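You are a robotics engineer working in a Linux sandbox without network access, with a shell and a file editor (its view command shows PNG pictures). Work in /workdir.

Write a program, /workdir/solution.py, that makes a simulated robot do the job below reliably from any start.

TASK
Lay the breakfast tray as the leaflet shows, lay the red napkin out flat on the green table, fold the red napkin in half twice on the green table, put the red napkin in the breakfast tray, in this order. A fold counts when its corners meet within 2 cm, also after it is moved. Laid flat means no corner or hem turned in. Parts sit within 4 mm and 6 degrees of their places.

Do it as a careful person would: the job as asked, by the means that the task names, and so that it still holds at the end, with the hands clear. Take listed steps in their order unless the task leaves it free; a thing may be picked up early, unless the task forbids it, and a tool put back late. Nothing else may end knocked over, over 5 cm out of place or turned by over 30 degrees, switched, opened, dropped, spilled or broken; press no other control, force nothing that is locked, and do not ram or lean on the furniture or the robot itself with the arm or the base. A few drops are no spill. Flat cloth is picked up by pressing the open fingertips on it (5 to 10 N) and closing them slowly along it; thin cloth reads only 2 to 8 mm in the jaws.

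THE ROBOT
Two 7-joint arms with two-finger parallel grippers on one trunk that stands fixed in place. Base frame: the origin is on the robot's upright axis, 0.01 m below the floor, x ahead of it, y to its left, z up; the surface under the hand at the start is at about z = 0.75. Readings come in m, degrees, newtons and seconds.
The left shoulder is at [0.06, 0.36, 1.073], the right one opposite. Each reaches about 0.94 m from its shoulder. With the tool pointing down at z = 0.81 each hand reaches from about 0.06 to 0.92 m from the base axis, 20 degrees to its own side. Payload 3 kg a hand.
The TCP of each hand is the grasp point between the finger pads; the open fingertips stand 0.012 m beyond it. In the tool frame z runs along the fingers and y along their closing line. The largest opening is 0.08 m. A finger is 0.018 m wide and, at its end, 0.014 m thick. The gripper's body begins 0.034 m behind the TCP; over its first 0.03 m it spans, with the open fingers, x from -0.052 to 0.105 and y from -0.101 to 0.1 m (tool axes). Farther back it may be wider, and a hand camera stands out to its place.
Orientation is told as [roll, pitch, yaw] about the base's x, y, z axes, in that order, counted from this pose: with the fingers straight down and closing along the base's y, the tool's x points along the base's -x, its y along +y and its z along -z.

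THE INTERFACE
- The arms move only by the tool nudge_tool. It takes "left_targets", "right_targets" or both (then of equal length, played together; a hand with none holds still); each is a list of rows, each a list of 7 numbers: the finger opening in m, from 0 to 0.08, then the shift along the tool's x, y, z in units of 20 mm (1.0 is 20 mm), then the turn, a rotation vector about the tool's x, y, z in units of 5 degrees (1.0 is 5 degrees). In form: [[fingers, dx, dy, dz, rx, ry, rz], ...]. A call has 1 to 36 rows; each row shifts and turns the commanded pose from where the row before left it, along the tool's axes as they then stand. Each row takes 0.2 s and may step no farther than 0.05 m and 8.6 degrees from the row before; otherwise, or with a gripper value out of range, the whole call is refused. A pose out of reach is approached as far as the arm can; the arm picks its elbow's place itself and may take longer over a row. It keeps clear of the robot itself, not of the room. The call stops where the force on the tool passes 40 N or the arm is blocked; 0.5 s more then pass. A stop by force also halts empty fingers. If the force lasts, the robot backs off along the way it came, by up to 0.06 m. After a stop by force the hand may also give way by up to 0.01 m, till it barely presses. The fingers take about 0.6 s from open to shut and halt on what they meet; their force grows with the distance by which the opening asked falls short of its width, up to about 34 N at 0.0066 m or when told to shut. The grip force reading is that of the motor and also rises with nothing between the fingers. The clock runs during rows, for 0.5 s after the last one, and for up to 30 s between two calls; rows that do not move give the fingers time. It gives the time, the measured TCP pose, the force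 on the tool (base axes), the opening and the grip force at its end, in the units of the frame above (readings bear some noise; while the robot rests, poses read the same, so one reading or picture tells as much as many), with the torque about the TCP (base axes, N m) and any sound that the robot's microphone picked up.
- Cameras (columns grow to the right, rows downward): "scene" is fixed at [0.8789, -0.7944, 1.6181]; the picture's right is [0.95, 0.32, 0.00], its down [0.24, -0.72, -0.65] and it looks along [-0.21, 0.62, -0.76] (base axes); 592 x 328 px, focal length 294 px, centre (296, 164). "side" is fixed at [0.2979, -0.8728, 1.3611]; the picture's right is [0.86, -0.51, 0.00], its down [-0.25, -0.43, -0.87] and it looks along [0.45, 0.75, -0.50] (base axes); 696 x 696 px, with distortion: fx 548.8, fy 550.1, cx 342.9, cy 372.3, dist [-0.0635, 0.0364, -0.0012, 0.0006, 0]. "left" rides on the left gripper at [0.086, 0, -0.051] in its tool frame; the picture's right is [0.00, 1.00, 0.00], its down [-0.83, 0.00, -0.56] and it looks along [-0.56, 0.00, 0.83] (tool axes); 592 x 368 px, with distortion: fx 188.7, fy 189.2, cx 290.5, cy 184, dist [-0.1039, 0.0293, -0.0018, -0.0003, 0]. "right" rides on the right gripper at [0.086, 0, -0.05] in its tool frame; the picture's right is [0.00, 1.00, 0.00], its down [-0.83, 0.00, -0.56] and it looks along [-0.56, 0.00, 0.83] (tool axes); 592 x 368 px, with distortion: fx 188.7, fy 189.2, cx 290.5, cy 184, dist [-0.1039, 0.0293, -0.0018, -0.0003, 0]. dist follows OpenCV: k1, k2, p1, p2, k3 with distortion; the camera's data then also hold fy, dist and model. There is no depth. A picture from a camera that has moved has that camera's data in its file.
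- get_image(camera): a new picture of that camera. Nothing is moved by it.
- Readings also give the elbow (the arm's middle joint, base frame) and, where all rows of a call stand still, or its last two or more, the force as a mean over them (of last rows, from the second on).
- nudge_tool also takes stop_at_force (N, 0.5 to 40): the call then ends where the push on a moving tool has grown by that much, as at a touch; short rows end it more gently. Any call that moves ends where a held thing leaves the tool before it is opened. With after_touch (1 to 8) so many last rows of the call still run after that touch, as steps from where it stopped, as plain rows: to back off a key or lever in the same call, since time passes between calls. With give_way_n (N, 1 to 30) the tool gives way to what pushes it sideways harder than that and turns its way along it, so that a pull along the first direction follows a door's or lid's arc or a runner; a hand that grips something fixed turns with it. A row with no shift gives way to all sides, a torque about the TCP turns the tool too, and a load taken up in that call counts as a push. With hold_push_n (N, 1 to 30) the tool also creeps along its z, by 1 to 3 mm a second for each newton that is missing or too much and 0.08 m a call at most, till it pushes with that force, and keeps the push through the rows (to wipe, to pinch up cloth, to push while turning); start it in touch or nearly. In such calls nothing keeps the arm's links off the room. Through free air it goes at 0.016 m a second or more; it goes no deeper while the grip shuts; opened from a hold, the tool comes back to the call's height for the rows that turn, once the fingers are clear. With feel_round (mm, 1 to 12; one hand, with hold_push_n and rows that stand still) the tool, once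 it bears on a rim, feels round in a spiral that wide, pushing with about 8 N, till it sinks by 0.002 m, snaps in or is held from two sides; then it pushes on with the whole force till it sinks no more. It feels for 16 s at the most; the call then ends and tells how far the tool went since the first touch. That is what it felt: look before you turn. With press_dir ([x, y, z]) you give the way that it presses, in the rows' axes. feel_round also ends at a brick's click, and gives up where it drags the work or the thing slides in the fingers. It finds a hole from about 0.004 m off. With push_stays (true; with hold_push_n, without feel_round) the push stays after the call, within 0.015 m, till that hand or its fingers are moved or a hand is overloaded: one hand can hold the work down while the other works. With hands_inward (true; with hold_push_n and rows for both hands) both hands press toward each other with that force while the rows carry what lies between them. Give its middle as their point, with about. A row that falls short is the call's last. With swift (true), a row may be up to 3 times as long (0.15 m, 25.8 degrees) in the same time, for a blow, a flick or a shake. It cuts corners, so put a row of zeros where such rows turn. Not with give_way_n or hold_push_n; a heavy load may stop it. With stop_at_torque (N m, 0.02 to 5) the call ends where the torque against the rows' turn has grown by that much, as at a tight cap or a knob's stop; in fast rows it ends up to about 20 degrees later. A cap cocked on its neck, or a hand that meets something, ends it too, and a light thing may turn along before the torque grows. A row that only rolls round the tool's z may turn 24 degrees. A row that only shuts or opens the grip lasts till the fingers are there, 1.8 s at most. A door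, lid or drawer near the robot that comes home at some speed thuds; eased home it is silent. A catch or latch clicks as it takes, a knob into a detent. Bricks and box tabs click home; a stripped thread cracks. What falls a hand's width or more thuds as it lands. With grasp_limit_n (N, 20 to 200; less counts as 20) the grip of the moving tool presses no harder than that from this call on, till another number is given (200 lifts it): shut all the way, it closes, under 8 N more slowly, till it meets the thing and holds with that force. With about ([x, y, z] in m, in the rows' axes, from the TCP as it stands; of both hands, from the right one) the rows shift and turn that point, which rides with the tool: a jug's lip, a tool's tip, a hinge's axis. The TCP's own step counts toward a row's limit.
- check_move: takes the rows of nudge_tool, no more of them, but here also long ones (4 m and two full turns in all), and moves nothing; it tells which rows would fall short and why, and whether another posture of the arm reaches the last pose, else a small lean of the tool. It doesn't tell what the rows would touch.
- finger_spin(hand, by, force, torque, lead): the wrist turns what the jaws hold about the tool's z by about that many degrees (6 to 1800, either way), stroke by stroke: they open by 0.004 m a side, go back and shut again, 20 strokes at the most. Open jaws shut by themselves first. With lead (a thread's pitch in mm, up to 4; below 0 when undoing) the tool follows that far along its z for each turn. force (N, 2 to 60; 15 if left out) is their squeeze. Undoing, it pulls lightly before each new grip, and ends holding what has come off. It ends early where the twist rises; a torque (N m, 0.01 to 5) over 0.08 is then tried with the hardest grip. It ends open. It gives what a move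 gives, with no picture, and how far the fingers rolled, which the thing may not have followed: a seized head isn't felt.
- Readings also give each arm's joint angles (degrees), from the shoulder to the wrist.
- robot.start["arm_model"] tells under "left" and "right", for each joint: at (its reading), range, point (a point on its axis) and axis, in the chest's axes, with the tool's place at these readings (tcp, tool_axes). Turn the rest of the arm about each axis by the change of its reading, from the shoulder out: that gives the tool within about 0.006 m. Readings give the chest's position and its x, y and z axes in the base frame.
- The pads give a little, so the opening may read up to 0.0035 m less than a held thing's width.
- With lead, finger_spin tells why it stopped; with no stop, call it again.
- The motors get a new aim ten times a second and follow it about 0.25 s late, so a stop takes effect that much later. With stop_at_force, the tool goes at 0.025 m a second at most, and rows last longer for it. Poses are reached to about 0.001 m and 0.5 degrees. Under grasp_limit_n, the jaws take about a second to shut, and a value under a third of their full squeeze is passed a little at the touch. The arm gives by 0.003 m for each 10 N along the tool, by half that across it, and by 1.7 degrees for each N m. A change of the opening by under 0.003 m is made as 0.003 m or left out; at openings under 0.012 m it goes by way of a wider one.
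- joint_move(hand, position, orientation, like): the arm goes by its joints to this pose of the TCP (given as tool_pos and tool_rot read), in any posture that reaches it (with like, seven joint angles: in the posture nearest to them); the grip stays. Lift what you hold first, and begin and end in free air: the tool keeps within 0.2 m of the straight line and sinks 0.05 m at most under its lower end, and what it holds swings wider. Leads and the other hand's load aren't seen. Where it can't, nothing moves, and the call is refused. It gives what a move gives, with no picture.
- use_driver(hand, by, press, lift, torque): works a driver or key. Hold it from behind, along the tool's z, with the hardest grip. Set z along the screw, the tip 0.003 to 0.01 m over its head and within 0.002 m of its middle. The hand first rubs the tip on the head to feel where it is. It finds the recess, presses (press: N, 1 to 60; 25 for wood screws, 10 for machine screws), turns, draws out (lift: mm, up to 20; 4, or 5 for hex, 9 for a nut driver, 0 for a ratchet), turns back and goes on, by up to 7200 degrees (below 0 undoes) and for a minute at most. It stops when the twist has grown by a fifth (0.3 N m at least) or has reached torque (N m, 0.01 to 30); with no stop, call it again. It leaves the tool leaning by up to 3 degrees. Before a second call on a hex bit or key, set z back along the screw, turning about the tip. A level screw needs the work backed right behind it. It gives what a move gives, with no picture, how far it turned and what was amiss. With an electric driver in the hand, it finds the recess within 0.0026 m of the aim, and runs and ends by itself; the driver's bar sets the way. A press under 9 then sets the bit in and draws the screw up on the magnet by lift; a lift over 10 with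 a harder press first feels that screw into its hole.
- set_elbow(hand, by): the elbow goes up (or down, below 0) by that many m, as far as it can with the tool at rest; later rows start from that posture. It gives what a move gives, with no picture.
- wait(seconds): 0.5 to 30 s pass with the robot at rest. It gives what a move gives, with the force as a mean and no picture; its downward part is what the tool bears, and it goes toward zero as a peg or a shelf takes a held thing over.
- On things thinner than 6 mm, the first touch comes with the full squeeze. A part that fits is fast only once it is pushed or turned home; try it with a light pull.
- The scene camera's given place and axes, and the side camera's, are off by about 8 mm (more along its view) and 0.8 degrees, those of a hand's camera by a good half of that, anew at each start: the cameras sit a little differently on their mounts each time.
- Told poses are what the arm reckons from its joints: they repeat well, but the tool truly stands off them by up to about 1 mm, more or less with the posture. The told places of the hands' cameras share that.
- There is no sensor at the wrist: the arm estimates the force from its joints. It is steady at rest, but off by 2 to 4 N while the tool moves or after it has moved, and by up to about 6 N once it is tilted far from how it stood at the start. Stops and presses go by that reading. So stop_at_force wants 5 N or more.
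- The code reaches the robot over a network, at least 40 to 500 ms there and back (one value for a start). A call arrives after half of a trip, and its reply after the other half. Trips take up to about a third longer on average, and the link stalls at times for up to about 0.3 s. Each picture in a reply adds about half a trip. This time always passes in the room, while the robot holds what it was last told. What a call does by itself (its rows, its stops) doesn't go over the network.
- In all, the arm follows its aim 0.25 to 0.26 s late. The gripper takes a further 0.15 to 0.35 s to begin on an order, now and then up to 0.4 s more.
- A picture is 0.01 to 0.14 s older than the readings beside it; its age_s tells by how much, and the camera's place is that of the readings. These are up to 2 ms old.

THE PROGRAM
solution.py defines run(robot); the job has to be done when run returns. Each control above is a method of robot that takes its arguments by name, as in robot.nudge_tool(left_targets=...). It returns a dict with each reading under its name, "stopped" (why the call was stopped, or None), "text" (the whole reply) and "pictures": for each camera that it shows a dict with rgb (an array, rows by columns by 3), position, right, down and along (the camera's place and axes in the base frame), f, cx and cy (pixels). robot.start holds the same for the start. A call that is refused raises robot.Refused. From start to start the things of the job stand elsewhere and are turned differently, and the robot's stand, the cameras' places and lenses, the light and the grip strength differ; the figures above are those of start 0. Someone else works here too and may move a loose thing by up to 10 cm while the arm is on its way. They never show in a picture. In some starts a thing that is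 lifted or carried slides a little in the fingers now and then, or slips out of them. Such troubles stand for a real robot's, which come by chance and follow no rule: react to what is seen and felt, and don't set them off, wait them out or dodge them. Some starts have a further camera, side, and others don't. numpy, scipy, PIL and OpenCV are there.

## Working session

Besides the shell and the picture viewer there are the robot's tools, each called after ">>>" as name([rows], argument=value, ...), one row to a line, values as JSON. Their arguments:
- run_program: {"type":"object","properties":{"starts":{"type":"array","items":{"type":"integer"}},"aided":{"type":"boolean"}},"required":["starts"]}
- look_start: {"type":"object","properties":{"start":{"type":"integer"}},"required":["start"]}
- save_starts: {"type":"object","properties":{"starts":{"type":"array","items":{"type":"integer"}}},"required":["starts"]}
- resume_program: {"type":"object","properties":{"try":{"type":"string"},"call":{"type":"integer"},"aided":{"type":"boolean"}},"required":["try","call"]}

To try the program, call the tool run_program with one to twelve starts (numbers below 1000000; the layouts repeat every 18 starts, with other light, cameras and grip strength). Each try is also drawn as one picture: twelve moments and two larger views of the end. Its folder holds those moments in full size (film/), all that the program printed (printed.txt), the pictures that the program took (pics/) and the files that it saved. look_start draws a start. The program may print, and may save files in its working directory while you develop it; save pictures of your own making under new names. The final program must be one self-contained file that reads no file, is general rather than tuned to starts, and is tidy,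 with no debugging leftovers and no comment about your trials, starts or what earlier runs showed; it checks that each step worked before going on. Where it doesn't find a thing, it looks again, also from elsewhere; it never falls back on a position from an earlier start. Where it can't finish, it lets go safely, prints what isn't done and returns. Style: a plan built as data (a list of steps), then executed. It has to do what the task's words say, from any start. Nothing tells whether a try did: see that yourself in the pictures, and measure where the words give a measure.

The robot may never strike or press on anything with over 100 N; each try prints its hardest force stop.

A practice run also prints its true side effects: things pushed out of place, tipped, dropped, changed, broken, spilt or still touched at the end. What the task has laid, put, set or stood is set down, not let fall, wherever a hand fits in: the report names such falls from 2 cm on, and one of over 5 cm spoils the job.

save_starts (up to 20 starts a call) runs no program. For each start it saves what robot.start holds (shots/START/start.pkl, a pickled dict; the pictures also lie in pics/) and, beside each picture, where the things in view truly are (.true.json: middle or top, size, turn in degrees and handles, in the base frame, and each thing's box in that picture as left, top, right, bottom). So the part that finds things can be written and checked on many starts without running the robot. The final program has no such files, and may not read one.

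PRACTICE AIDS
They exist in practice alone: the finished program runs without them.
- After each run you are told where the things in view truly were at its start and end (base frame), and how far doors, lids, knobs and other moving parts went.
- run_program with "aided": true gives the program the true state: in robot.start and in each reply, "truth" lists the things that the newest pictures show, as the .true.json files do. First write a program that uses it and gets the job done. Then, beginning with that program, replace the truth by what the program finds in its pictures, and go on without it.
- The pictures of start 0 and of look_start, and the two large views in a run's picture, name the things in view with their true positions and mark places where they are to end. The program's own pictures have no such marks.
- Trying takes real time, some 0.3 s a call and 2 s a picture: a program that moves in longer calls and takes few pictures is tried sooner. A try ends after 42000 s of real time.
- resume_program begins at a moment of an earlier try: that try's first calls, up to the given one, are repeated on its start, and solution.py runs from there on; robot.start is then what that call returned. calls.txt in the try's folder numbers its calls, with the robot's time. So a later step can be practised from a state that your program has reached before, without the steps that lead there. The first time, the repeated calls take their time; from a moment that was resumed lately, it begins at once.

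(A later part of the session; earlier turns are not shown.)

```bash
cd /workdir && cat src/90_napkin.py src/95_plan.py
```

```text
# ---------------------------------------------------------------- spreading the napkin

# A grip is a way to take a corner: how wide the fingers open, and what it costs to close them
# at this or that angle to the corner's side.
Grip = namedtuple("Grip", "gap costs")
NEAT_GRIP = Grip(0.048, {0: 0.0, 90: 0.08, 180: 0.0, 270: 0.08})
ROUGH_GRIP = Grip(0.06, {askew: 0.05 + abs(wrapped(askew, 0, 180)) / 2000 for askew in range(0, 360, 15)})
BY_A_HEM = Drape(0.36, 0.37, 0.39, 0.04, face_to_face(0.33, -90))
BY_A_DIAGONAL = Drape(0.29, 0.48, 0.32, 0.05, {})
BY_A_CORNER = Drape(0.46, 0.2, 0.47, 0.03, {})
SHAKING_HEIGHT = 0.42


def is_flat(bench, sheet):
    return is_rectangle(sheet.quadrangle(bearing(bench.table[:, 0])), NAPKIN, NAPKIN, 0.011)


def hem_likeness(first, second):
    """How much two corners of the outline look like the ends of one hem, from 0 to 1."""
    ends = [a.squareness * (1 + 2 * np.exp(-(angle_between(a.sides, b.point - a.point).min() / 18) ** 2))
            for a, b in ((first, second), (second, first))]
    return (sum(ends) + 4 * np.exp(-((norm(first.point - second.point) - NAPKIN) / 0.13) ** 2)) / 10


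def has_room(bench, hand, pinch):
    """Whether the hand gets to this pinch on the table or in the tray's bed, clear of other things."""
    tips = placed(tool_frame(pinch.pose), finger_points(pinch.gap))
    over_table = abs(placed(inverse(bench.table), tips)[:, :2]) < bench.table_half - 0.002
    return (bench.room(hand, pinch.pose) > 0 and over_table.all() and bench.clearance(tips) > -TRAY_FLOOR - 0.004
            and norm(bench.arms.outward(hand, pinch.pose)) > LOW_RANGE[0] - 0.03)


def corner_pinches(bench, sheet, hand, corner, toward, turn):
    """The pinches of a corner after which the hand can turn that much, each with its cost, the best first."""
    side = min(corner.sides, key=lambda direction: angle_between(direction, toward))
    options = []
    for grip in (NEAT_GRIP, ROUGH_GRIP) if corner.squareness > SQUARE_ENOUGH / 2 else (ROUGH_GRIP,):
        for askew, cost in grip.costs.items():
            yaw = wrapped(bearing(side) + 90 + askew, MIDDLE_YAW[hand])
            site = sheet.pinch_site(corner.point, yaw, grip.gap)
            if site is None or abs(yaw + turn - MIDDLE_YAW[hand]) > 115:
                continue
            still = np.sign((site - corner.point) @ heading(yaw + 90))
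            pinch = Pinch(bench.reaching(hand, at_height(site, bench.top + FINGERTIP), yaw), grip.gap, still)
            cost += (norm(site - corner.point) + max(EASY_RANGE[0] - norm(bench.arms.outward(hand, site)), 0)
                     + abs(yaw + turn) / 20000 + abs(pinch.pose[4]) / 600 + 0.025 * bench.times_tried(pinch.pose))
            if has_room(bench, hand, pinch):
                options.append((cost, pinch))
    return sorted(options, key=lambda option: option[0])


def lifts_by_two_corners(bench, sheet):
    """Lifts by two corners of the outline that lie about side by side, the most promising first.

    A napkin that is mostly open keeps its face up, unless several lays in a row have failed that way.
    """
    def promise(pair):
        repeats = sum(norm(p[:2] - corner.point[:2]) < 0.1 for p, corner in product(bench.tried, pair))
        repeats += 2 * sum(norm(lane[:2] - (pair[0].point + pair[1].point)[:2] / 2) < 0.1 for lane in bench.lays[-3:])
        return hem_likeness(*pair) - 0.06 * repeats

    yaw = bearing(bench.table[:, 0])
    pairs = [(a, b) for a, b in product(sheet.corners, repeat=2)
             if norm(a.point - b.point) > 0.2 and abs(bearing(a.point - b.point) - 90) < 60]
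    stance = {hand: pose([0, 0.12 * SIDE[hand], 0]) for hand in HANDS}
    lanes = {way: find_lanes(bench, stance, BY_A_HEM, [yaw + way])[0][1] for way in (0, 180)}
    keep_face = sheet.openness > 0.7 and len(bench.lays) % 5 < 4
    for left, right in sorted(pairs, key=promise, reverse=True)[:8]:
        ahead = bearing(left.point - right.point) - 90
        inward = heading(ahead) * np.sign((sheet.middle - left.point) @ heading(ahead))
        lane = lanes[180 if keep_face and inward @ heading(ahead) > 0 else 0]
        taut = hem_likeness(left, right) > 0.6 and norm(left.point - right.point) > NAPKIN - 0.015
        options = product(corner_pinches(bench, sheet, "left", left, right.point - left.point, yaw - ahead)[:12],
                          corner_pinches(bench, sheet, "right", right, left.point - right.point, yaw - ahead)[:12])
        lifts = (Lift(bench, {"left": a, "right": b}, lane[3] + ahead - yaw)
                 for (_, a), (_, b) in sorted(options, key=lambda pair: pair[0][0] + pair[1][0]))
        for lift in islice((lift for lift in lifts if lift.fits(lift.place)), 2):
            drape = BY_A_HEM._replace(length=NAPKIN + FINGERTIP - abs((lift.place[:3] - left.point) @ inward))
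            if lift.fits(*way_up(lift, lane), *descent(lane, drape._replace(run=drape.length))):
                yield lift, lane, drape, taut


def way_up(lift, lane):
    return behind(lift.place, 0, 0.3), behind(lane, 0.17, SHAKING_HEIGHT)


def hang_by_two_corners(bench, lift, lane, drape, taut):
    """Lift the napkin, shake it out and lay it down again, with a long run if there is room for one."""
    lift.take()
    lift.lead(*way_up(lift, lane), speed=0.2)
    lift.shake(-0.08 * UP)
    lift.check()
    if not taut:
        lift.stretch()
    lift.shake(-0.09 * bench.table[:3, 0])
    if lift.span() + 2 * drape.length > 2.9 * NAPKIN:
        drape = BY_A_DIAGONAL
    drapes = [(cost, drape._replace(run=drape.length + more)) for cost, more in ((0, 0.1), (0.6, 0.06), (1.5, 0.02))]
    options = sorted(((tightness + cost, option, drape) for cost, drape in drapes
                      for tightness, option in find_lanes(bench, lift.stance(), drape, [lane[3]])), key=lambda o: o[0])
    lane, drape = next((option[1:] for option in options if lift.can_pass(*descent(*option[1:]))),
                       (lane, drape._replace(run=drape.length)))
    lift.lay(behind(lane, SPLAY, drape.height), drape._replace(run=drape.run - SPLAY), 0.15)
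    lift.let_go_of_hem()
    lift.withdraw()
    bench.tried = []
    bench.lays.append(lane)


def hang_by_one_corner(bench, sheet):
    """Lift the napkin by one point and lay it across the table at full length: its far tip is then a corner."""
    options = []
    for hand in HANDS:
        stance = {hand: pose([0, 0, 0], MIDDLE_YAW[hand])}
        tightness, lane = find_lanes(bench, stance, BY_A_CORNER, (-125, -105, -85, -60, 60, 85, 105, 125))[0]
        options += [(cost - 0.02 * corner.squareness + 0.05 * tightness, hand, pinch, lane) for corner in sheet.corners
                    for cost, pinch in corner_pinches(bench, sheet, hand, corner, sheet.middle - corner.point, 0)]
    if not options:
        raise Setback("no hand can take the napkin where it lies")
    _, hand, pinch, lane = min(options, key=lambda option: option[0])
    lift = Lift(bench, {hand: pinch}, lane[3] + pinch.pose[5] - MIDDLE_YAW[hand])
    lift.get_ready(ELBOW_UP)
    lift.take()
    lift.lead(behind(lift.place, 0, 0.3), behind(lane, 0.25, 0.53), speed=0.2)
    lift.shake(-0.1 * UP)
    lift.check()
    lift.lay(lane, BY_A_CORNER, 0.17)
    lift.unpinch()
    lift.withdraw()
    bench.tried = []


def uncover(bench, part):
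    """Lift the napkin off the part and lay it back toward its own middle."""
    sheet, hidden = Sheet(bench, bench.views), at_height(bench.parts[part][:3, 3], bench.top)
    away = unit(sheet.middle - hidden)
    beside = [Corner(hidden + distance * away, [away], 0) for distance in (0.08, 0.1, 0.12)]
    bench.note_heights()
    options = [(cost + norm(spot.point - hidden), hand, pinch) for spot, hand in product(beside, HANDS)
               for cost, pinch in corner_pinches(bench, sheet, hand, spot, away, 0)]
    if options:
        _, hand, pinch = min(options, key=lambda option: option[0])
        lift = Lift(bench, {hand: pinch._replace(still=0)}, bearing(away))
        lift.get_ready(ELBOW_UP)
        lift.take()
        lift.lead(behind(lift.place, 0, 0.12), behind(lift.place, -0.08, 0.12), behind(lift.place, -0.12, 0.05),
                  speed=0.06)
        lift.push_over()


def shake_out(bench, sheet):
    if sheet.openness < 0.7:
        bench.lays = []
    for lift, lane, drape, taut in islice(lifts_by_two_corners(bench, sheet), 5):
        lift.get_ready(ELBOW_UP)
        if lift.can_pass(*way_up(lift, lane), *descent(lane, drape._replace(run=drape.length))):
            return hang_by_two_corners(bench, lift, lane, drape, taut)
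    hang_by_one_corner(bench, sheet)


def spread_napkin(bench):
    """Hang the napkin from its corners and lay it down again till it lies flat where it can be folded."""
    for _ in range(8):
        sheet = look_at_napkin(bench)
        if is_flat(bench, sheet) and any(lifts_to_fold(bench, sheet, FIRST_FOLD)):
            return
        shake_out(bench, sheet)
    raise Setback("the napkin does not lie flat")


# ---------------------------------------------------------------- folding the napkin

# A fold halves the napkin's length. The first one is laid askew, so that the hands can stand
# one behind the other for the second without the arms meeting.
# The half that comes to lie below needs a little more cloth: that is the fold's allowance.
Fold = namedtuple("Fold", "width gap push allowance drape facings")
FIRST_FOLD = Fold(NAPKIN, 0.055, PINCH_PUSH, 0.006, Drape(0.185, 0.37, 0.25, 0.028, face_to_face(0.15, 0)), (-45, 135))
SECOND_FOLD = Fold(NAPKIN / 2, OPEN, RESTING_PUSH, 0.012, Drape(0.185, 0.26, 0.31, 0.028, {"right": pose([0, 0, 0], 60)}),
                   (0, 180))
HEM_INSET, CREASE_INSET = 0.018, 0.011
FOLDING_HEIGHT = 0.21


def lifts_to_fold(bench, sheet, fold):
    """Lifts by both ends of the line that the fold is to lie on, with their lanes; the roomiest first."""
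    yaw, doubled = bearing(bench.table[:, 0]), fold.width < NAPKIN
    quadrangle = sheet.quadrangle(wrapped(bench.creases[0] + 90, yaw, 180) if doubled else yaw)
    if not is_rectangle(quadrangle, NAPKIN, fold.width, 0.02):
        return
    ends = dict(zip(HANDS, quadrangle.corners.reshape(2, 2, 3).mean(axis=1)))
    ahead = bearing(ends["left"] - ends["right"]) - 90
    poses = {}
    for hand in HANDS:
        inward = unit(ends[other(hand)] - ends[hand])
        inset = CREASE_INSET if doubled and inward @ heading(bench.creases[0]) < 0 else HEM_INSET
        inset += np.median((sheet.edge[norm(sheet.edge - ends[hand]) < 0.05] - ends[hand]) @ inward)
        poses[hand] = pose(at_height(ends[hand] + inset * inward, bench.top + FINGERTIP), bearing(inward))

    def lift_toward(facing):
        back = level_frame(-fold.allowance / 2 * heading(facing))
        return Lift(bench, {hand: Pinch(carried(p, back), fold.gap, 0) for hand, p in poses.items()}, facing)

    for _, lane in find_lanes(bench, lift_toward(ahead).stance(), fold.drape, yaw + np.array(fold.facings)):
        lift = lift_toward(ahead + lane[3] - wrapped(lane[3], yaw, 180))
        if (all(has_room(bench, hand, pinch) for hand, pinch in lift.pinches.items())
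                and lift.fits(behind(lift.place, 0, FOLDING_HEIGHT), *descent(lane, fold.drape))):
            yield lift, lane


def check_halves(bench, lift):
    pass


def fold_napkin(bench, fold):
    """Raise the napkin by its middle line, so that the halves come together, and lay it down doubled."""
    sheet = look_at_napkin(bench)
    for lift, _ in islice(lifts_to_fold(bench, sheet, fold), 1):
        lift.get_ready(ELBOW_OUT)
        sheet = lift.look_closely(sheet)
    for lift, lane in lifts_to_fold(bench, sheet, fold):
        if lift.can_pass(behind(lift.place, 0, FOLDING_HEIGHT), *descent(lane, fold.drape)):
            break
    else:
        shake_out(bench, look_at_napkin(bench))
        raise Undone("the napkin does not lie ready for this fold")
    lift.take(fold.push)
    check_halves(bench, lift)
    bench.creases = lane[3] + np.r_[0, bench.creases[0] - lift.place[3]]
    lift.lead(behind(lift.place, 0, FOLDING_HEIGHT))
    lift.lay(lane, fold.drape, 0.08)
    lift.check()
    lift.push_over()
    bench.tried = list(bench.arms.aim.values())
    if not is_rectangle(look_at_napkin(bench).quadrangle(lane[3]), NAPKIN / 2, fold.width, 0.02):
        raise Undone("the fold is askew")


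# ---------------------------------------------------------------- putting the napkin in the tray

PACKET_REACH = 0.13
TIP_GAP = 0.055


def packet_frame(bench, sheet):
    """The twice folded napkin's frame: under its middle, x toward the tip in which the creases meet."""
    quadrangle = sheet.quadrangle(bench.creases[0])
    if not is_rectangle(quadrangle, NAPKIN / 2, NAPKIN / 2, 0.03):
        raise Undone("the napkin is no longer neatly folded")
    middle = at_height(quadrangle.corners.mean(axis=0), bench.top)
    tip = max(quadrangle.corners, key=lambda corner: corner @ sum(map(heading, bench.creases)))
    return level_frame(middle, bearing(tip - middle))


def look_at_packet(bench, expected):
    """Look straight down on the folded napkin with the right hand's camera."""
    middle, yaw = expected[:3, 3], bearing(bench.tray[:, 0]) + 45
    bench.arms.gap["right"], bench.napkin = OPEN, middle
    bench.travel({"right": pose(at_height(middle, bench.top + 0.2) + 0.02 * heading(yaw), yaw)})
    return Sheet(bench, [bench.arms.look("right")])


def slide_packet(bench, packet, goal):
    """Press on the middle of the folded napkin, which holds its layers together, and slide it to the goal."""
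    arms, turn = bench.arms, bearing((goal @ inverse(packet))[:, 0])
    slide = Lift(bench, {"right": Pinch(pose(packet[:3, 3] + UP * FINGERTIP, 60 - turn / 2), OPEN, 0)}, 0)
    bench.travel({"left": bench.parked("left")})
    slide.approach()
    arms.jaws({"right": OPEN}, 6, slides={"right": 0}, hold_push_n=RESTING_PUSH)
    bench.creases += turn
    arms.move({"right": [carried(arms.aim["right"], goal @ inverse(packet))]}, 0.04, hold_push_n=RESTING_PUSH)
    slide.withdraw()


def draw_over_rim(bench, sheet, entered):
    """Pinch the folded napkin's tip, where all layers hang together, and draw it low into the tray."""
    way = bearing(entered[:, 0])
    tip = sheet.edge[(sheet.edge @ heading(way)).argmax()]
    site = at_height(tip - (TIP_GAP / 2 - 0.002) * heading(way), bench.top + FINGERTIP)
    lift = Lift(bench, {"right": Pinch(pose(site, way + 90), TIP_GAP, 1)}, way)
    lift.take(RESTING_PUSH)
    end = np.r_[placed(entered, [PACKET_REACH - TIP_GAP, 0, 0])[:2], TRAY_FLOOR + 0.03, way]
    left = norm((end - lift.place)[:2])
    lift.lead(behind(lift.place, 0, 0.04), behind(end, 0.8 * left, 0.065), behind(end, 0.45 * left, 0.065),
              behind(end, 0.15 * left, 0.045), end, speed=0.05)
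    lift.check()
    lift.push_over()


def by_the_bed(bench, inward=0.0, aside=0.0, turn=0.0):
    """A frame near the middle of the tray's bed; its x points the way that the napkin comes in."""
    return bench.tray @ level_frame([TRAY_BED[0], 0, 0], -90) @ level_frame([inward, aside, 0], turn)


def put_napkin_in_tray(bench):
    """Slide the folded napkin up to the tray, draw it in tip first and turn it square, so that no layer hangs free."""
    packet = packet_frame(bench, look_at_napkin(bench))
    progress = (inverse(by_the_bed(bench)) @ packet)[0, 3]
    if progress < -TRAY_HALF[1] - NAPKIN / 4:
        waiting = by_the_bed(bench, -TRAY_HALF[1] - 0.04 - PACKET_REACH, -0.01)
        slide_packet(bench, packet, waiting)
        packet = waiting
    if progress < -0.04:
        draw_over_rim(bench, look_at_packet(bench, packet), by_the_bed(bench, -0.01, -0.01))
    bench.survey(STANDPOINTS[0][:1])
    bed = by_the_bed(bench)
    packet = packet_frame(bench, look_at_packet(bench, bed))
    slide_packet(bench, packet, by_the_bed(bench, turn=45))
    if abs(placed(inverse(bed), look_at_packet(bench, bed).edge)[:, :2]).max() > TRAY_BED_HALF + 0.005:
        raise Undone("the napkin does not lie within the tray")


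# ---------------------------------------------------------------- the plan

Step = namedtuple("Step", "name action arguments attempts")

PLAN = [
    Step("find the table and the tray", Bench.get_bearings, (), 3),
    Step("stand the juice glass in the tray", lay_part, (GLASS, 0), 10),
    Step("stand the egg cup in the tray", lay_part, (CUP, 1), 10),
    Step("stand the honey jar in the tray", lay_part, (JAR, 2), 10),
    Step("stand the salt shaker in the tray", lay_part, (SHAKER, 3), 10),
    Step("set the egg in its cup", lay_part, (EGG, CUP), 10),
    Step("chart the cleared table", Bench.survey, (STANDPOINTS[0],), 3),
    Step("lay the napkin out flat", spread_napkin, (), 60),
    Step("fold the napkin in half", fold_napkin, (FIRST_FOLD,), 20),
    Step("fold the napkin in half again", fold_napkin, (SECOND_FOLD,), 16),
    Step("put the napkin in the tray", put_napkin_in_tray, (), 12),
]


def free_hands(bench):
    """Set down whatever the hands still hold, open them and raise them clear."""
    arms = bench.arms
    if bench.table is None:
        return
    arms.rest(1.0)
    holding = [hand for hand in HANDS if arms.gap[hand] == 0 and arms.opening(hand) > 0.001]
    if holding and bench.napkin is not None:
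        middle = np.mean([arms.aim[hand][:3] for hand in holding], axis=0)
        if middle[2] > bench.top + OVER_THINGS:
            arms.follow({hand: [arms.aim[hand] + np.r_[(bench.napkin - middle)[:2], 0, 0, 0, 0]] for hand in holding}, 0.1)
    if holding:
        arms.follow({hand: [at_height(arms.aim[hand], min(arms.aim[hand][2], bench.top + 0.04))] for hand in holding},
                    0.025, stop_at_force=8)
    shut = [hand for hand in HANDS if arms.gap[hand] == 0]
    if shut:
        arms.jaws({hand: min(arms.opening(hand) + 0.025, OPEN) for hand in shut}, 3)
    arms.follow({hand: [bench.aloft(hand, arms.aim[hand], OVER_THINGS)] for hand in HANDS}, 0.1)


def run(robot):
    bench = Bench(robot)
    attempts, current = [0] * len(PLAN), 0
    while current < len(PLAN) and attempts[current] < PLAN[current].attempts:
        step = PLAN[current]
        attempts[current] += 1
        try:
            step.action(bench, *step.arguments)
            current += 1
        except (Setback, robot.Refused) as trouble:
            print(f"{step.name}: {trouble}")
            free_hands(bench)
            if isinstance(trouble, Undone):
                current = [step.action for step in PLAN].index(spread_napkin)
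    if bench.table is not None:
        bench.arms.follow({hand: bench.route(hand, bench.parked(hand), OVER_THINGS) for hand in HANDS}, 0.24)
    for step in PLAN[current:]:
        print("not done:", step.name)
```

```bash
cd /workdir && cat dev/debug.py dev/cd.py dev/r3.py dev/e9.py; cat build.sh; cat mock.py; nproc; free -g
```

```text
# ======== development only ========
import pickle, time, traceback
np.set_printoptions(precision=4, suppress=True, linewidth=200)
TRUE = dict(zip(PARTS, ['blue juice glass', 'white egg cup', 'small honey jar', 'salt shaker', 'white egg']))
JOINTS = []
class Spy:
    me = None
    def __init__(s, robot):
        s.r = robot; s.start = robot.start; s.Refused = robot.Refused; s.n = 0; s.t = 0; s.truth = {}; Spy.me = s; s.last = None; s.pics = {}; s.f = open('log.txt', 'w'); s.t0 = time.time()
    def __getattr__(s, name):
        def call(**kw):
            r = getattr(s.r, name)(**kw); s.n += 1
            if 'time_s' in r: s.t = r['time_s']; s.last = r; JOINTS.append((s.n, {k: r[k] for k in r if k.endswith(('angles', 'elbow', 'tool_pos', 'tool_rot', '_force', 'gap'))}))
            for t in r.get('truth') or []: s.truth[t['name'] + ('_top' if 'top' in t else '')] = t
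            ex = [l for l in r['text'].split('\n') if not l.startswith(('left_', 'right_', 'chest', 'time_s', 'left joints', 'right joints', 'taken', 'stops so far', 'hardest press')) and 'as much as was asked' not in l]
            if ex and name != 'check_move': log('  !', name, str(ex)[:260])
            if name == 'check_move': s.checked = r['text']
            if name == 'get_image':
                c = kw['camera']; s.pics[s.n] = dict({k: v for k, v in r['pictures'][c].items() if k != 'rgb'}, cam=c, truth=dict(s.truth), read={k: v for k, v in (s.last or {}).items() if k not in ('text', 'truth', 'pictures')})
            return r
        return call
def log(*a):
    __import__('builtins').print(f'[{Spy.me.n} {Spy.me.t:.0f}s]', *a, file=Spy.me.f, flush=True)
def true_frame(part):
    t = Spy.me.truth.get(TRUE[part])
    return None if t is None else level_frame(t['centre'], t['yaw'] - 90, t['tilt'])
def fr(f): return None if f is None else f'{(f[:3, 3] * 1e3).round(1)} tilt {angle_between(f[:3, 2], UP):.1f}@{bearing(f[:, 2]):.0f}'
def trace(name, after=None, before=None, owner=None):
    fn = getattr(owner, name) if owner else globals()[name]
    def w(*a, **k):
        if before: log(name, '>', before(*a, **k))
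        try: r = fn(*a, **k)
        except Setback as e:
            if not getattr(e, 'seen', 0): log('SETBACK in', name, e); e.seen = 1
            raise
        if after: log(name, after(r, *a, **k))
        return r
    setattr(owner, name, w) if owner else globals().__setitem__(name, w)
def true_held(b, hand, part):
    t = true_frame(part)
    return None if t is None else inverse(tool_frame(b.arms.measured(hand))) @ t
trace('locate', lambda r, b, p: (p.name, [q.name[:5] for q in b.parts], fr(b.parts[p]), fr(true_frame(p))))
trace('uncover', lambda r, b, p: p.name)
trace('make_room', lambda r, b, p: p.name)
trace('plan_transfer', lambda r, b, p, g: r and (r.hand, round(float(r.cost), 1), r.take.round(3).tolist(), r.give.round(3).tolist(), 'direct' if r.goal is g else 'relay'))
trace('pick_up', lambda r, b, h, p, t: (fr(r), fr(true_held(b, h, p)), b.arms.opening(h)))
trace('check_hold', lambda r, b, h, p, held, v: ('same' if r is held else 'SLID ' + fr(r), fr(true_held(b, h, p)), b.arms.opening(h)))
trace('touch', lambda r, a, h, g, *x: (r, ((a.measured(h) - g)[:3] * 1e3).round(1).tolist(), a.force(h).tolist()), owner=Arms)
trace('seen_in_seat', lambda r, b, p, pl, h: ('goal', fr(seat(b, p, pl)), 'seen', fr(r), 'true', fr(true_frame(p))))
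trace('lay_part')
BENCH = []
_init = Bench.__init__
def _keep(self, robot): _init(self, robot); BENCH.append(self)
Bench.__init__ = _keep
def spied(fn):
    def run(robot):
        spy = Spy(robot)
        try: fn(spy)
        except Exception as e: type(e).__name__ == 'TimeUp' or log(traceback.format_exc()) or __import__('builtins').print(traceback.format_exc()[-200:])
        finally:
            b = BENCH[-1]
            log('END real', round(time.time() - spy.t0))
            pickle.dump(dict(joints=JOINTS, pics=spy.pics, mount={h: (m.told, m.error) for h, m in b.arms.mount.items()}, table=b.table, half=b.table_half, tray=b.tray), open('data.pkl', 'wb'))
    return run
import os
def tp(b, x, y, z=0.0): return placed(b.table, [x, y, z])
def intab(b, p): return (placed(inverse(b.table), p) * 1e3).round().astype(int).tolist()
def own(): return np.array(Spy.me.truth['red napkin']['own_corners'])
def face(): o = own(); return '+' if np.cross(o[1] - o[0], o[2] - o[1])[2] > 0 else '-'
def nap(b):
    t = Spy.me.truth.get('red napkin')
    return t and (intab(b, t['own_corners']), t['lies_open'], round((t['top_z'] - b.top) * 1e3))
def gaps(b): return [round(b.arms.opening(h) * 1e3, 1) for h in HANDS]
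def hands(b): return [(h[0], intab(b, b.arms.measured(h)[:3]), round(b.arms.opening(h) * 1e3, 1), b.arms.force(h).round().tolist()) for h in HANDS]
def snap(b, cam='scene'):
    b.robot.get_image(camera=cam); log('snap', nap(b), hands(b))
_sheet = Sheet.__init__
def _sheet2(self, b, views, *a):
    _sheet(self, b, views, *a)
    c = self.chart; im = c.rgb.astype(np.uint8).copy()
    def cell(p): return tuple(int(q) for q in np.round(c.cells(p))[::-1])
    for p in self.edge[::3]: cv2.circle(im, cell(p), 0, (255, 255, 0), -1)
    for q in self.corners: cv2.circle(im, cell(q.point), 5 + int(6 * q.squareness), (0, 255, 255), 1)
    if 'red napkin' in Spy.me.truth:
        for p, col in zip(own(), [(255, 255, 255), (0, 0, 255), (0, 0, 0), (255, 0, 255)]): cv2.circle(im, cell(p), 3, col, -1)
    b.pic = (im, cell, Spy.me.n); save_top(b)
    q = self.quadrangle(0); log('sheet', (q.sides * 1e3).round().astype(int), round(q.stray * 1e3), nap(b))
def save_top(b):
    im = b.pic[0][:310, 30:][::-1, ::-1].copy()
    cv2.putText(im, f'{b.pic[2]}', (44, 34), 0, 0.6, (255, 255, 255), 1)
    cv2.imwrite(f'top_{b.pic[2]:04d}.png', im[..., ::-1])
Sheet.__init__ = _sheet2
def restored(robot, src):
    b = Bench(robot); D = pickle.load(open(f'/workdir/runs/{src}/data.pkl', 'rb'))
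    for h in HANDS: b.arms.mount[h].error = D['mount'][h][1]
    b.table, b.table_half, b.tray = D['table'], D['half'], D['tray']
    return b
def rel():
    if 'red napkin' not in Spy.me.truth: return None
    o = own(); return (norm(o[:, None] - o) * 1e3).round().astype(int)[np.triu_indices(4, 1)].tolist()
def inlift(l):
    if 'red napkin' not in Spy.me.truth: return None
    return (placed(inverse(level_frame([*l.place[:2], l.bench.top], l.place[3])), own()) * 1e3).round().astype(int).tolist()
def shot(b, cam):
    im = np.array(b.robot.get_image(camera=cam)['pictures'][cam]['rgb'], np.uint8)
    im = cv2.resize(im, (500, 500))[120:420, 100:460] if cam == 'side' else im[20:320, 110:470] if cam == 'scene' else cv2.resize(im[:340, 86:494], (360, 300))
    cv2.imwrite(f'shot_{Spy.me.n:04d}.png', im[..., ::-1])
def swivel(b):
    out = []
    for h in HANDS:
        s = b.arms.shoulder[h]; d = b.arms.measured(h)[:3] - s
        out.append(int(SIDE[h] * (np.array(b.arms.state[h + '_elbow']) - s) @ heading(bearing(d) + 90) * 100))
    return out
_take = Lift.take
def _take2(l, *a):
    b = l.bench; n0 = len(b.tried)
    try: _take(l, *a)
    finally:
        for h, p in l.pinches.items():
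            miss = any(q is p.pose for q in b.tried[n0:])
            log('PINCH', h[0], 'gap', p.gap, 'MISS' if miss else round(b.arms.opening(h) * 1e3, 1), intab(b, p.pose[:3])[:2], 'yaw', round(p.pose[5]), 'lean', round(p.pose[4]), 'sw', swivel(b)[h == 'right'])
            if hasattr(b, 'pic'): cv2.line(b.pic[0], *[b.pic[1](p.pose[:3] + k * p.gap / 2 * heading(p.pose[5] + 90)) for k in (1, -1)], (0, 0, 0) if miss else (255, 255, 255), 2)
        if hasattr(b, 'pic'): save_top(b)
Lift.take = _take2
trace('stretch', lambda r, l: round(l.span(), 3), owner=Lift)
trace('lay', lambda r, l, lane, *a: (intab(l.bench, lane[:3])[:2], round(lane[3]), gaps(l.bench), inlift(l)), owner=Lift)
trace('let_go_of_hem', lambda r, l, *a: inlift(l), owner=Lift)
trace('push_over', lambda r, l: inlift(l), owner=Lift)
_cf = Arms.can_follow
def _cf2(a, paths):
    r = _cf(a, paths)
    if not r: log('CANNOT', getattr(Spy.me, 'checked', '')[:330].replace('\n', ' '))
    return r
Arms.can_follow = _cf2
trace('packet_frame', lambda r, b, s: ('PACKET', rel()))
trace('free_hands')
def print(*a): log('PRINT', *a)
def retrace():
    PLAN[:] = [s._replace(action=globals().get(s.action.__name__, s.action)) for s in PLAN]
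def closeup(b, h, pt, yaw, z=.05):
    b.arms.gap[h] = OPEN
    b.travel({h: pose(at_height(pt, b.top + z) + .02 * heading(yaw), yaw)}, .08); shot(b, h)
class TimeUp(Exception): pass
def time_limit(seconds):
    look = globals()['look_at_napkin']
    def limited(b):
        s = look(b)
        if Spy.me.t > seconds: raise TimeUp
        return s
    globals()['look_at_napkin'] = limited
import random
def inframe(f): return (placed(inverse(f), own()) * 1e3).round().astype(int).tolist()
def check_halves(b, l):
    log('F1', inlift(l), gaps(b))
    l.lead(behind(l.place, 0, .07), speed=.08); shot(b, 'left'); shot(b, 'right'); log('HALF', inlift(l), l.place.tolist())
    l.lead(behind(l.place, 0, .21)); log('HANG', inlift(l), gaps(b))
trace('look_closely', lambda r, l, s: ('F0', inlift(l)), owner=Lift)
def kshot(b):
    k = own().mean(axis=0); c = np.array(Spy.me.truth['red napkin']['centre']); yaw = bearing(c - k)
    if abs(wrapped(yaw - 60)) > 100: yaw += 180
    b.arms.gap['right'] = OPEN; b.send('right', pose(at_height(k, b.top + .1) + .0 * heading(yaw), yaw)); shot(b, 'right'); log('KSHOT', rel())
_fold = fold_napkin
def fold_napkin(b, fold):
    if fold.width < NAPKIN:
        gap, push = random.SystemRandom().choice([(.08, 5), (.08, 9)]); fold = fold._replace(gap=gap, push=push)
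    log('FOLD', 1 + (fold.width < NAPKIN), fold.gap, fold.push)
    try: _fold(b, fold)
    finally: log('FOLDED', rel())
    if fold.width < NAPKIN: kshot(b)
_put = put_napkin_in_tray
def put_napkin_in_tray(b):
    _put(b); kshot(b); log('CYCLE', rel()); raise Undone('again')
trace('slide_packet', lambda r, b, p, g: (inframe(g), rel()))
trace('draw_over_rim', lambda r, b, s, g: (inframe(g), rel()))
_hang = hang_by_two_corners
def hang_by_two_corners(b, l, lane, taut):
    calm = taut and random.SystemRandom().random() < .5
    if calm: l.shake = lambda s: None
    log('HANG2', 'calm' if calm else 'taut' if taut else 'slack', round(lane[3])); _hang(b, l, lane, taut)
time_limit(1900); retrace()
run = spied(run)
import json
def variant():
    q = json.load(open('/workdir/dev/queue.json')); json.dump(q[1:], open('/workdir/dev/queue.json', 'w')); log('VARIANT', q[0]); return q[0]
def inframe(f): return (placed(inverse(f), own()) * 1e3).round().astype(int).tolist()
def strip_frame(b, sheet):
    q = sheet.quadrangle(0)
    if q.sides[0] < q.sides[1]: q = sheet.quadrangle(-80)
    if q.sides[0] < q.sides[1]: q = sheet.quadrangle(80)
    c = q.corners
    return level_frame(at_height(c.mean(axis=0), b.top), bearing(c[0] + c[3] - c[1] - c[2])), q
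def both(b, tag, S, cams=('side',)):
    for c in cams: shot(b, c)
    log(tag, inframe(S), gaps(b))
def turn_over(b, P):
    arms = b.arms
    sheet = look_at_napkin(b); S, q = strip_frame(b, sheet); yaw = bearing(S[:, 0]); log('F0', inframe(S), intab(b, S[:3, 3]), round(yaw))
    way = P.get('way', -1)   # direction of the fold along S.x
    g = P.get('gap', .05); c = placed(inverse(S), q.corners)
    ends = dict(left=c[0], right=c[3]) if way < 0 else dict(left=c[1], right=c[2])
    open_side = np.sign(placed(inverse(S), own())[:, 1].mean())
    pinches = {}
    for h in HANDS:
        inset = P.get('hi', .018) if SIDE[h] == open_side else P.get('ci', .011)
        p = pose(placed(S, [ends[h][0] + way * (g / 2 + P.get('m', .017)), ends[h][1] - SIDE[h] * inset, FINGERTIP]), yaw - 90 * SIDE[h])
        pinches[h] = Pinch(p, g, P.get('still', 1) * np.sign(way * S[:3, 0] @ heading(p[5] + 90)))
    lift = Lift(b, pinches, yaw + (180 if way < 0 else 0))
    lift.get_ready(ELBOW_OUT); lift.approach()
    arms.jaws(dict.fromkeys(pinches, P.get('to', 0.0)), 12, 7, {h: p.still * p.gap / 2 for h, p in pinches.items()}, hold_push_n=P.get('push', 9), grasp_limit_n=P.get('lim', 21))
    both(b, 'F1', S)
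    d0 = abs(placed(inverse(S), lift.place[:3])[0]); start = lift.place.copy()
    def at(x, z): return behind(start, -(d0 + x), z)
    r = d0 * P.get('r', .95)
    arc = [at(-r * np.cos(a), FINGERTIP + r * P.get('h', .85) * np.sin(a)) for a in np.radians([20, 45, 70, 90, 110, 135, 155])]
    lift.lead(*arc[:3], speed=.06); both(b, 'F2', S, ('side', 'left', 'right'))
    lift.lead(*arc[3:], at(d0 - P.get('al', .012), FINGERTIP + P.get('z', .009)), speed=.06); both(b, 'F3', S)
    arms.jaws(dict.fromkeys(pinches, P.get('op', .05)), 3); both(b, 'F4', S, ('left',))
    lift.lead(behind(lift.place, -P.get('sw', .11), lift.place[2]), speed=.04); both(b, 'F5', S)
    lift.withdraw(); log('F6', rel()); look_at_napkin(b)
def zoom(b, cam):
    im = np.array(b.robot.get_image(camera=cam)['pictures'][cam]['rgb'], np.float32)[150:320, 188:392]
    im = 255 * np.clip(im / np.percentile(im, 99), 0, 1) ** .6
    cv2.imwrite(f'shot_{Spy.me.n:04d}.png', cv2.resize(im, (360, 300), interpolation=cv2.INTER_CUBIC).clip(0, 255).astype(np.uint8)[..., ::-1])
def middle_pinches(b, P):
    sheet = look_at_napkin(b); S, q = strip_frame(b, sheet); yaw = bearing(S[:, 0]); log('F0', inframe(S), intab(b, S[:3, 3]), round(yaw))
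    c = placed(inverse(S), q.corners); open_side = np.sign(placed(inverse(S), own())[:, 1].mean())
    mids = dict(left=(c[0] + c[1]) / 2, right=(c[2] + c[3]) / 2)
    return S, {h: Pinch(pose(placed(S, [P.get('dx', 0), mids[h][1] - SIDE[h] * (P.get('hi', .018) if SIDE[h] == open_side else P.get('ci', .011)), FINGERTIP]), yaw - 90 * SIDE[h]), P.get('gap', .08), 0) for h in HANDS}
def stepwise(b, P):
    S, pinches = middle_pinches(b, P); lift = Lift(b, pinches, bearing(S[:, 0])); lift.get_ready(ELBOW_OUT); lift.approach()
    for k, g in enumerate([.08, .07, .06, .05, .04, .03, .02, .01, 0]):
        b.arms.jaws(dict.fromkeys(HANDS, g), 3, 7 if k == 0 else 1, dict(left=0, right=0), hold_push_n=P.get('push', 5), grasp_limit_n=21, push_stays=True)
        zoom(b, 'left'); log('F1', g, inframe(S), gaps(b), [round(b.arms.force(h)[2]) for h in HANDS], [round(1e3 * (b.arms.measured(h)[2] - b.top - FINGERTIP), 1) for h in HANDS])
    zoom(b, 'right'); lift.lead(behind(lift.place, 0, .06)); zoom(b, 'left'); zoom(b, 'right'); log('F2', inframe(S))
def close_in_steps(b, pinches, V):
    a = b.arms; g0 = V.get('gap', .08); opts = dict(hold_push_n=V.get('push', 5), grasp_limit_n=V.get('lim', 21)); sl = dict.fromkeys(pinches, 0); to = V.get('to', 0.0)
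    if V.get('rows'): return a.jaws(dict.fromkeys(pinches, to), V['rows'], 7, sl, **opts)
    for k, g in enumerate(V.get('steps', [.05, .03, .02, .01]) + [to]):
        if g < .025: opts['hold_push_n'] = V.get('push2', opts['hold_push_n'])
        a.jaws(dict.fromkeys(pinches, g), max(3, round((g0 - g) / .004)), 7 if k == 0 else 1, sl, push_stays=True, **opts); g0 = g
def zs(b): return [round(float(1e3 * (b.arms.measured(h)[2] - b.top - FINGERTIP)), 1) for h in HANDS], [round(b.arms.force(h)[2]) for h in HANDS]
def unpinch2(l):
    a = l.arms; l.touch_down(); a.jaws(dict.fromkeys(l.pinches, .012), 2); z1 = zs(l.bench)
    a.jaws({h: p.gap for h, p in l.pinches.items()}, 14, 8, {h: -s * g / 2 for h, (_, g, s) in l.pinches.items()}, hold_push_n=5); log('U', z1, zs(l.bench))
def pinch_trials(b, P):
    b.arms.move = lambda paths, speed=.24, **o: b.arms.follow(paths, speed, **o)
    for V in P['list']:
        S, pinches = middle_pinches(b, V); lift = Lift(b, pinches, bearing(S[:, 0])); lift.get_ready(ELBOW_OUT); lift.approach()
        o0 = np.array(inframe(S)); order = P['order']; sgn = np.sign(o0[:, 0])
        def d(): b.robot.get_image(camera='scene'); o = np.array(inframe(S)) - o0; return 'in', (-o[:, 0] * sgn)[order].tolist(), 'y', o[order, 1].tolist()
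        close_in_steps(b, pinches, V); log('T1', str(V).replace("'", ''), *d(), gaps(b))
        z = lift.place[2]; lift.lead(behind(lift.place, 0, .06), speed=.05); zoom(b, 'left'); log('T2', *d(), gaps(b))
        lift.lead(behind(lift.place, 0, z + .008), speed=.05); unpinch2(lift); lift.withdraw(); log('T3', *d())
def lays(b, P):
    g = globals(); g['SPLAY'] = P.get('splay', .02)
    if P.get('X'): g['NEAT_GRIP'] = Grip(P.get('gap', .048), {0: .08, 90: 0, 180: .08, 270: 0})
    _lg = Lift.let_go_of_hem; _un = Lift.unpinch
    def lg(l):
        if P.get('pics'): shot(b, 'right')
        (g[P['rel']](l, P) if 'rel' in P else _lg(l))
    def un(l):
        if P.get('pics'): shot(b, 'right')
        _un(l)
        if P.get('pics'): shot(b, 'right')
    Lift.let_go_of_hem = lg; Lift.unpinch = un
    s = look_at_napkin(b)
    for k in range(P.get('n', 3)):
        try: shake_out(b, s)
        except Setback as e: log('T9', e); free_hands(b)
        s = look_at_napkin(b); q = s.quadrangle(0); log('T2', is_flat(b, s), (q.sides * 1e3).round(), round(q.stray * 1e3), nap(b)[1:], face())
def run(robot):
    P = variant(); b = restored(robot, P.get('src', '034_start7')); b.map_table(b.look_from_above()); b.napkin = at_height(np.array(Spy.me.truth['red napkin']['centre']), b.top)
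    globals()[P['f']](b, P)
run = spied(run)
#!/bin/sh
# build.sh [extra dev files]: concatenates src/*.py (+ dev files) into solution.py
cd /workdir && cat src/*.py "$@" > solution.py && cat src/*.py dev/debug.py > lib.py && python3 -m py_compile solution.py
"""smoke test of the napkin stage of solution.py with a kinematic fake robot"""
import os,sys,pickle,numpy as np,cv2,inspect
os.makedirs('/tmp/mock',exist_ok=True); sys.path.insert(0,'/workdir'); os.chdir('/tmp/mock')
import solution as S
from solution import *
D=pickle.load(open('/workdir/runs/015_start8/data.pkl','rb')); P0=[p for p in D['pics'].values() if p['cam']=='left'][0]
def rect(f,x0,x1,w): return placed(f,[[x1,w/2,0],[x0,w/2,0],[x0,-w/2,0],[x1,-w/2,0]])
class R:
    class Refused(Exception): pass
    def __init__(s):
        s.f={h:tool_frame(pose([.5,.25*SIDE[h],1.0])) for h in HANDS}; s.g=dict.fromkeys(HANDS,.08); s.cloth=rect(D['table']@level_frame([-.14,.1,0]),-.1,.1,.3); s.start=s.wait()
        K=np.array([[P0['f'],0,P0['cx']-.5],[0,P0['fy'],P0['cy']-.5],[0,0,1]]); px=np.indices((368,592))[::-1].reshape(2,-1).T.astype(float)
        s.rays=np.c_[cv2.undistortPoints(px[:,None],K,np.array(P0['dist'],float))[:,0],np.ones(len(px))]
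    def wait(s,**k):
        r={'time_s':0,'text':'time_s','stopped':None,'chest axes':np.eye(3),'chest position':[0,0,1.073],'truth':[dict(name='red napkin',own_corners=s.cloth,lies_open=1,centre=s.cloth.mean(0),top_z=.75)]}
        for h in HANDS: p=tool_pose(s.f[h]); r.update({h+'_tool_pos':p[:3],h+'_tool_rot':p[3:],h+'_finger_gap':max(s.g[h],.002),h+'_force':[0,0,0],h+'_elbow':[.1,.36*SIDE[h],1.3],h+'_joint angles':[0]*7})
        return r
    def joint_move(s,**k): return s.wait()
    def check_move(s,**k): return {'text':''}
    def nudge_tool(s,**k):
        n={len(k[h+'_targets']) for h in HANDS if h+'_targets' in k}; assert len(n)==1 and 0<max(n)<=36
        for h in HANDS:
            f0=s.f[h]
            for r in k.get(h+'_targets',[]):
                r=np.array(r); m=3 if k.get('swift') else 1; assert 0<=r[0]<=.08 and norm(r[1:4])*.02<=.05*m and norm(r[4:])*5<=8.6*m,r
                s.g[h]=r[0]; s.f[h]=s.f[h]@frame(Rotation.from_rotvec(r[4:]*5,degrees=True).as_matrix(),r[1:4]*.02)
            if h+'_targets' in k and k.get('hold_push_n') and s.g[h]==.08: s.cloth=placed(s.f[h]@inverse(f0),s.cloth)
        return s.wait()
    def get_image(s,camera):
        h=camera if camera in HANDS else 'left'; t,e=D['mount'][h]; c=s.f[h]@t; ct=c@shifted(np.eye(4),e); d=s.rays@ct[:3,:3].T
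        p=ct[:3,3]+d*((D['table'][2,3]-ct[2,3])/np.minimum(d[:,2],-1e-3))[:,None]; im=np.full((len(p),3),120,np.uint8)
        for q,col in ((rect(D['table'],-.35,.35,.99),(100,130,95)),(rect(D['tray'],-.158,.158,.248),(140,80,45)),(rect(D['table']@level_frame([.2,-.2,0]),-.1,.1,.42),(220,210,200)),(s.cloth,(200,50,50))):
            im[np.all([np.cross(b-a,p-a)[:,2]>0 for a,b in zip(q,np.roll(q,-1,0))],0)]=col
        r=s.wait(); r['pictures']={camera:dict({k:P0[k] for k in ('f','fy','cx','cy','dist')},rgb=im.reshape(368,592,3),position=c[:3,3],right=c[:3,0],down=c[:3,1],along=c[:3,2])}; return r
r=R()
def bearings(b):
    for h in HANDS: b.arms.mount[h].error=D['mount'][h][1]
    b.table,b.table_half,b.tray=D['table'],D['half'],D['tray']; b.map_table(b.look_from_above())
_lay=Lift.lay
def lay(l,lane,d,*a): _lay(l,lane,d,*a); r.cloth=rect(level_frame([*lane[:2],l.bench.top],lane[3]),.015-d.length,.015,.185 if d is SECOND_FOLD.drape else .364)
Lift.lay=lay
_un=Lift.push_over
def un(l,*a):
    _un(l,*a)
    if len(l.pinches)==1: r.cloth=rect(D['tray']@level_frame([-.03,0,0],45),-.09,.09,.18)
Lift.push_over=un
S.PLAN[:]=[Step('b',bearings,(),1)]+[s._replace(attempts=2) for s in S.PLAN if 'napkin' in s.name and 'off' not in s.name]
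S.run(r)
if os.path.exists('log.txt'): os.system("grep -A12 -E 'Traceback' log.txt | tail -8; grep -E 'PRINT|END' log.txt | cut -c1-150; rm log.txt")
2
               total        used        free      shared  buff/cache   available
Mem:               3           0           3           0           0           3
Swap:              0           0           0
```

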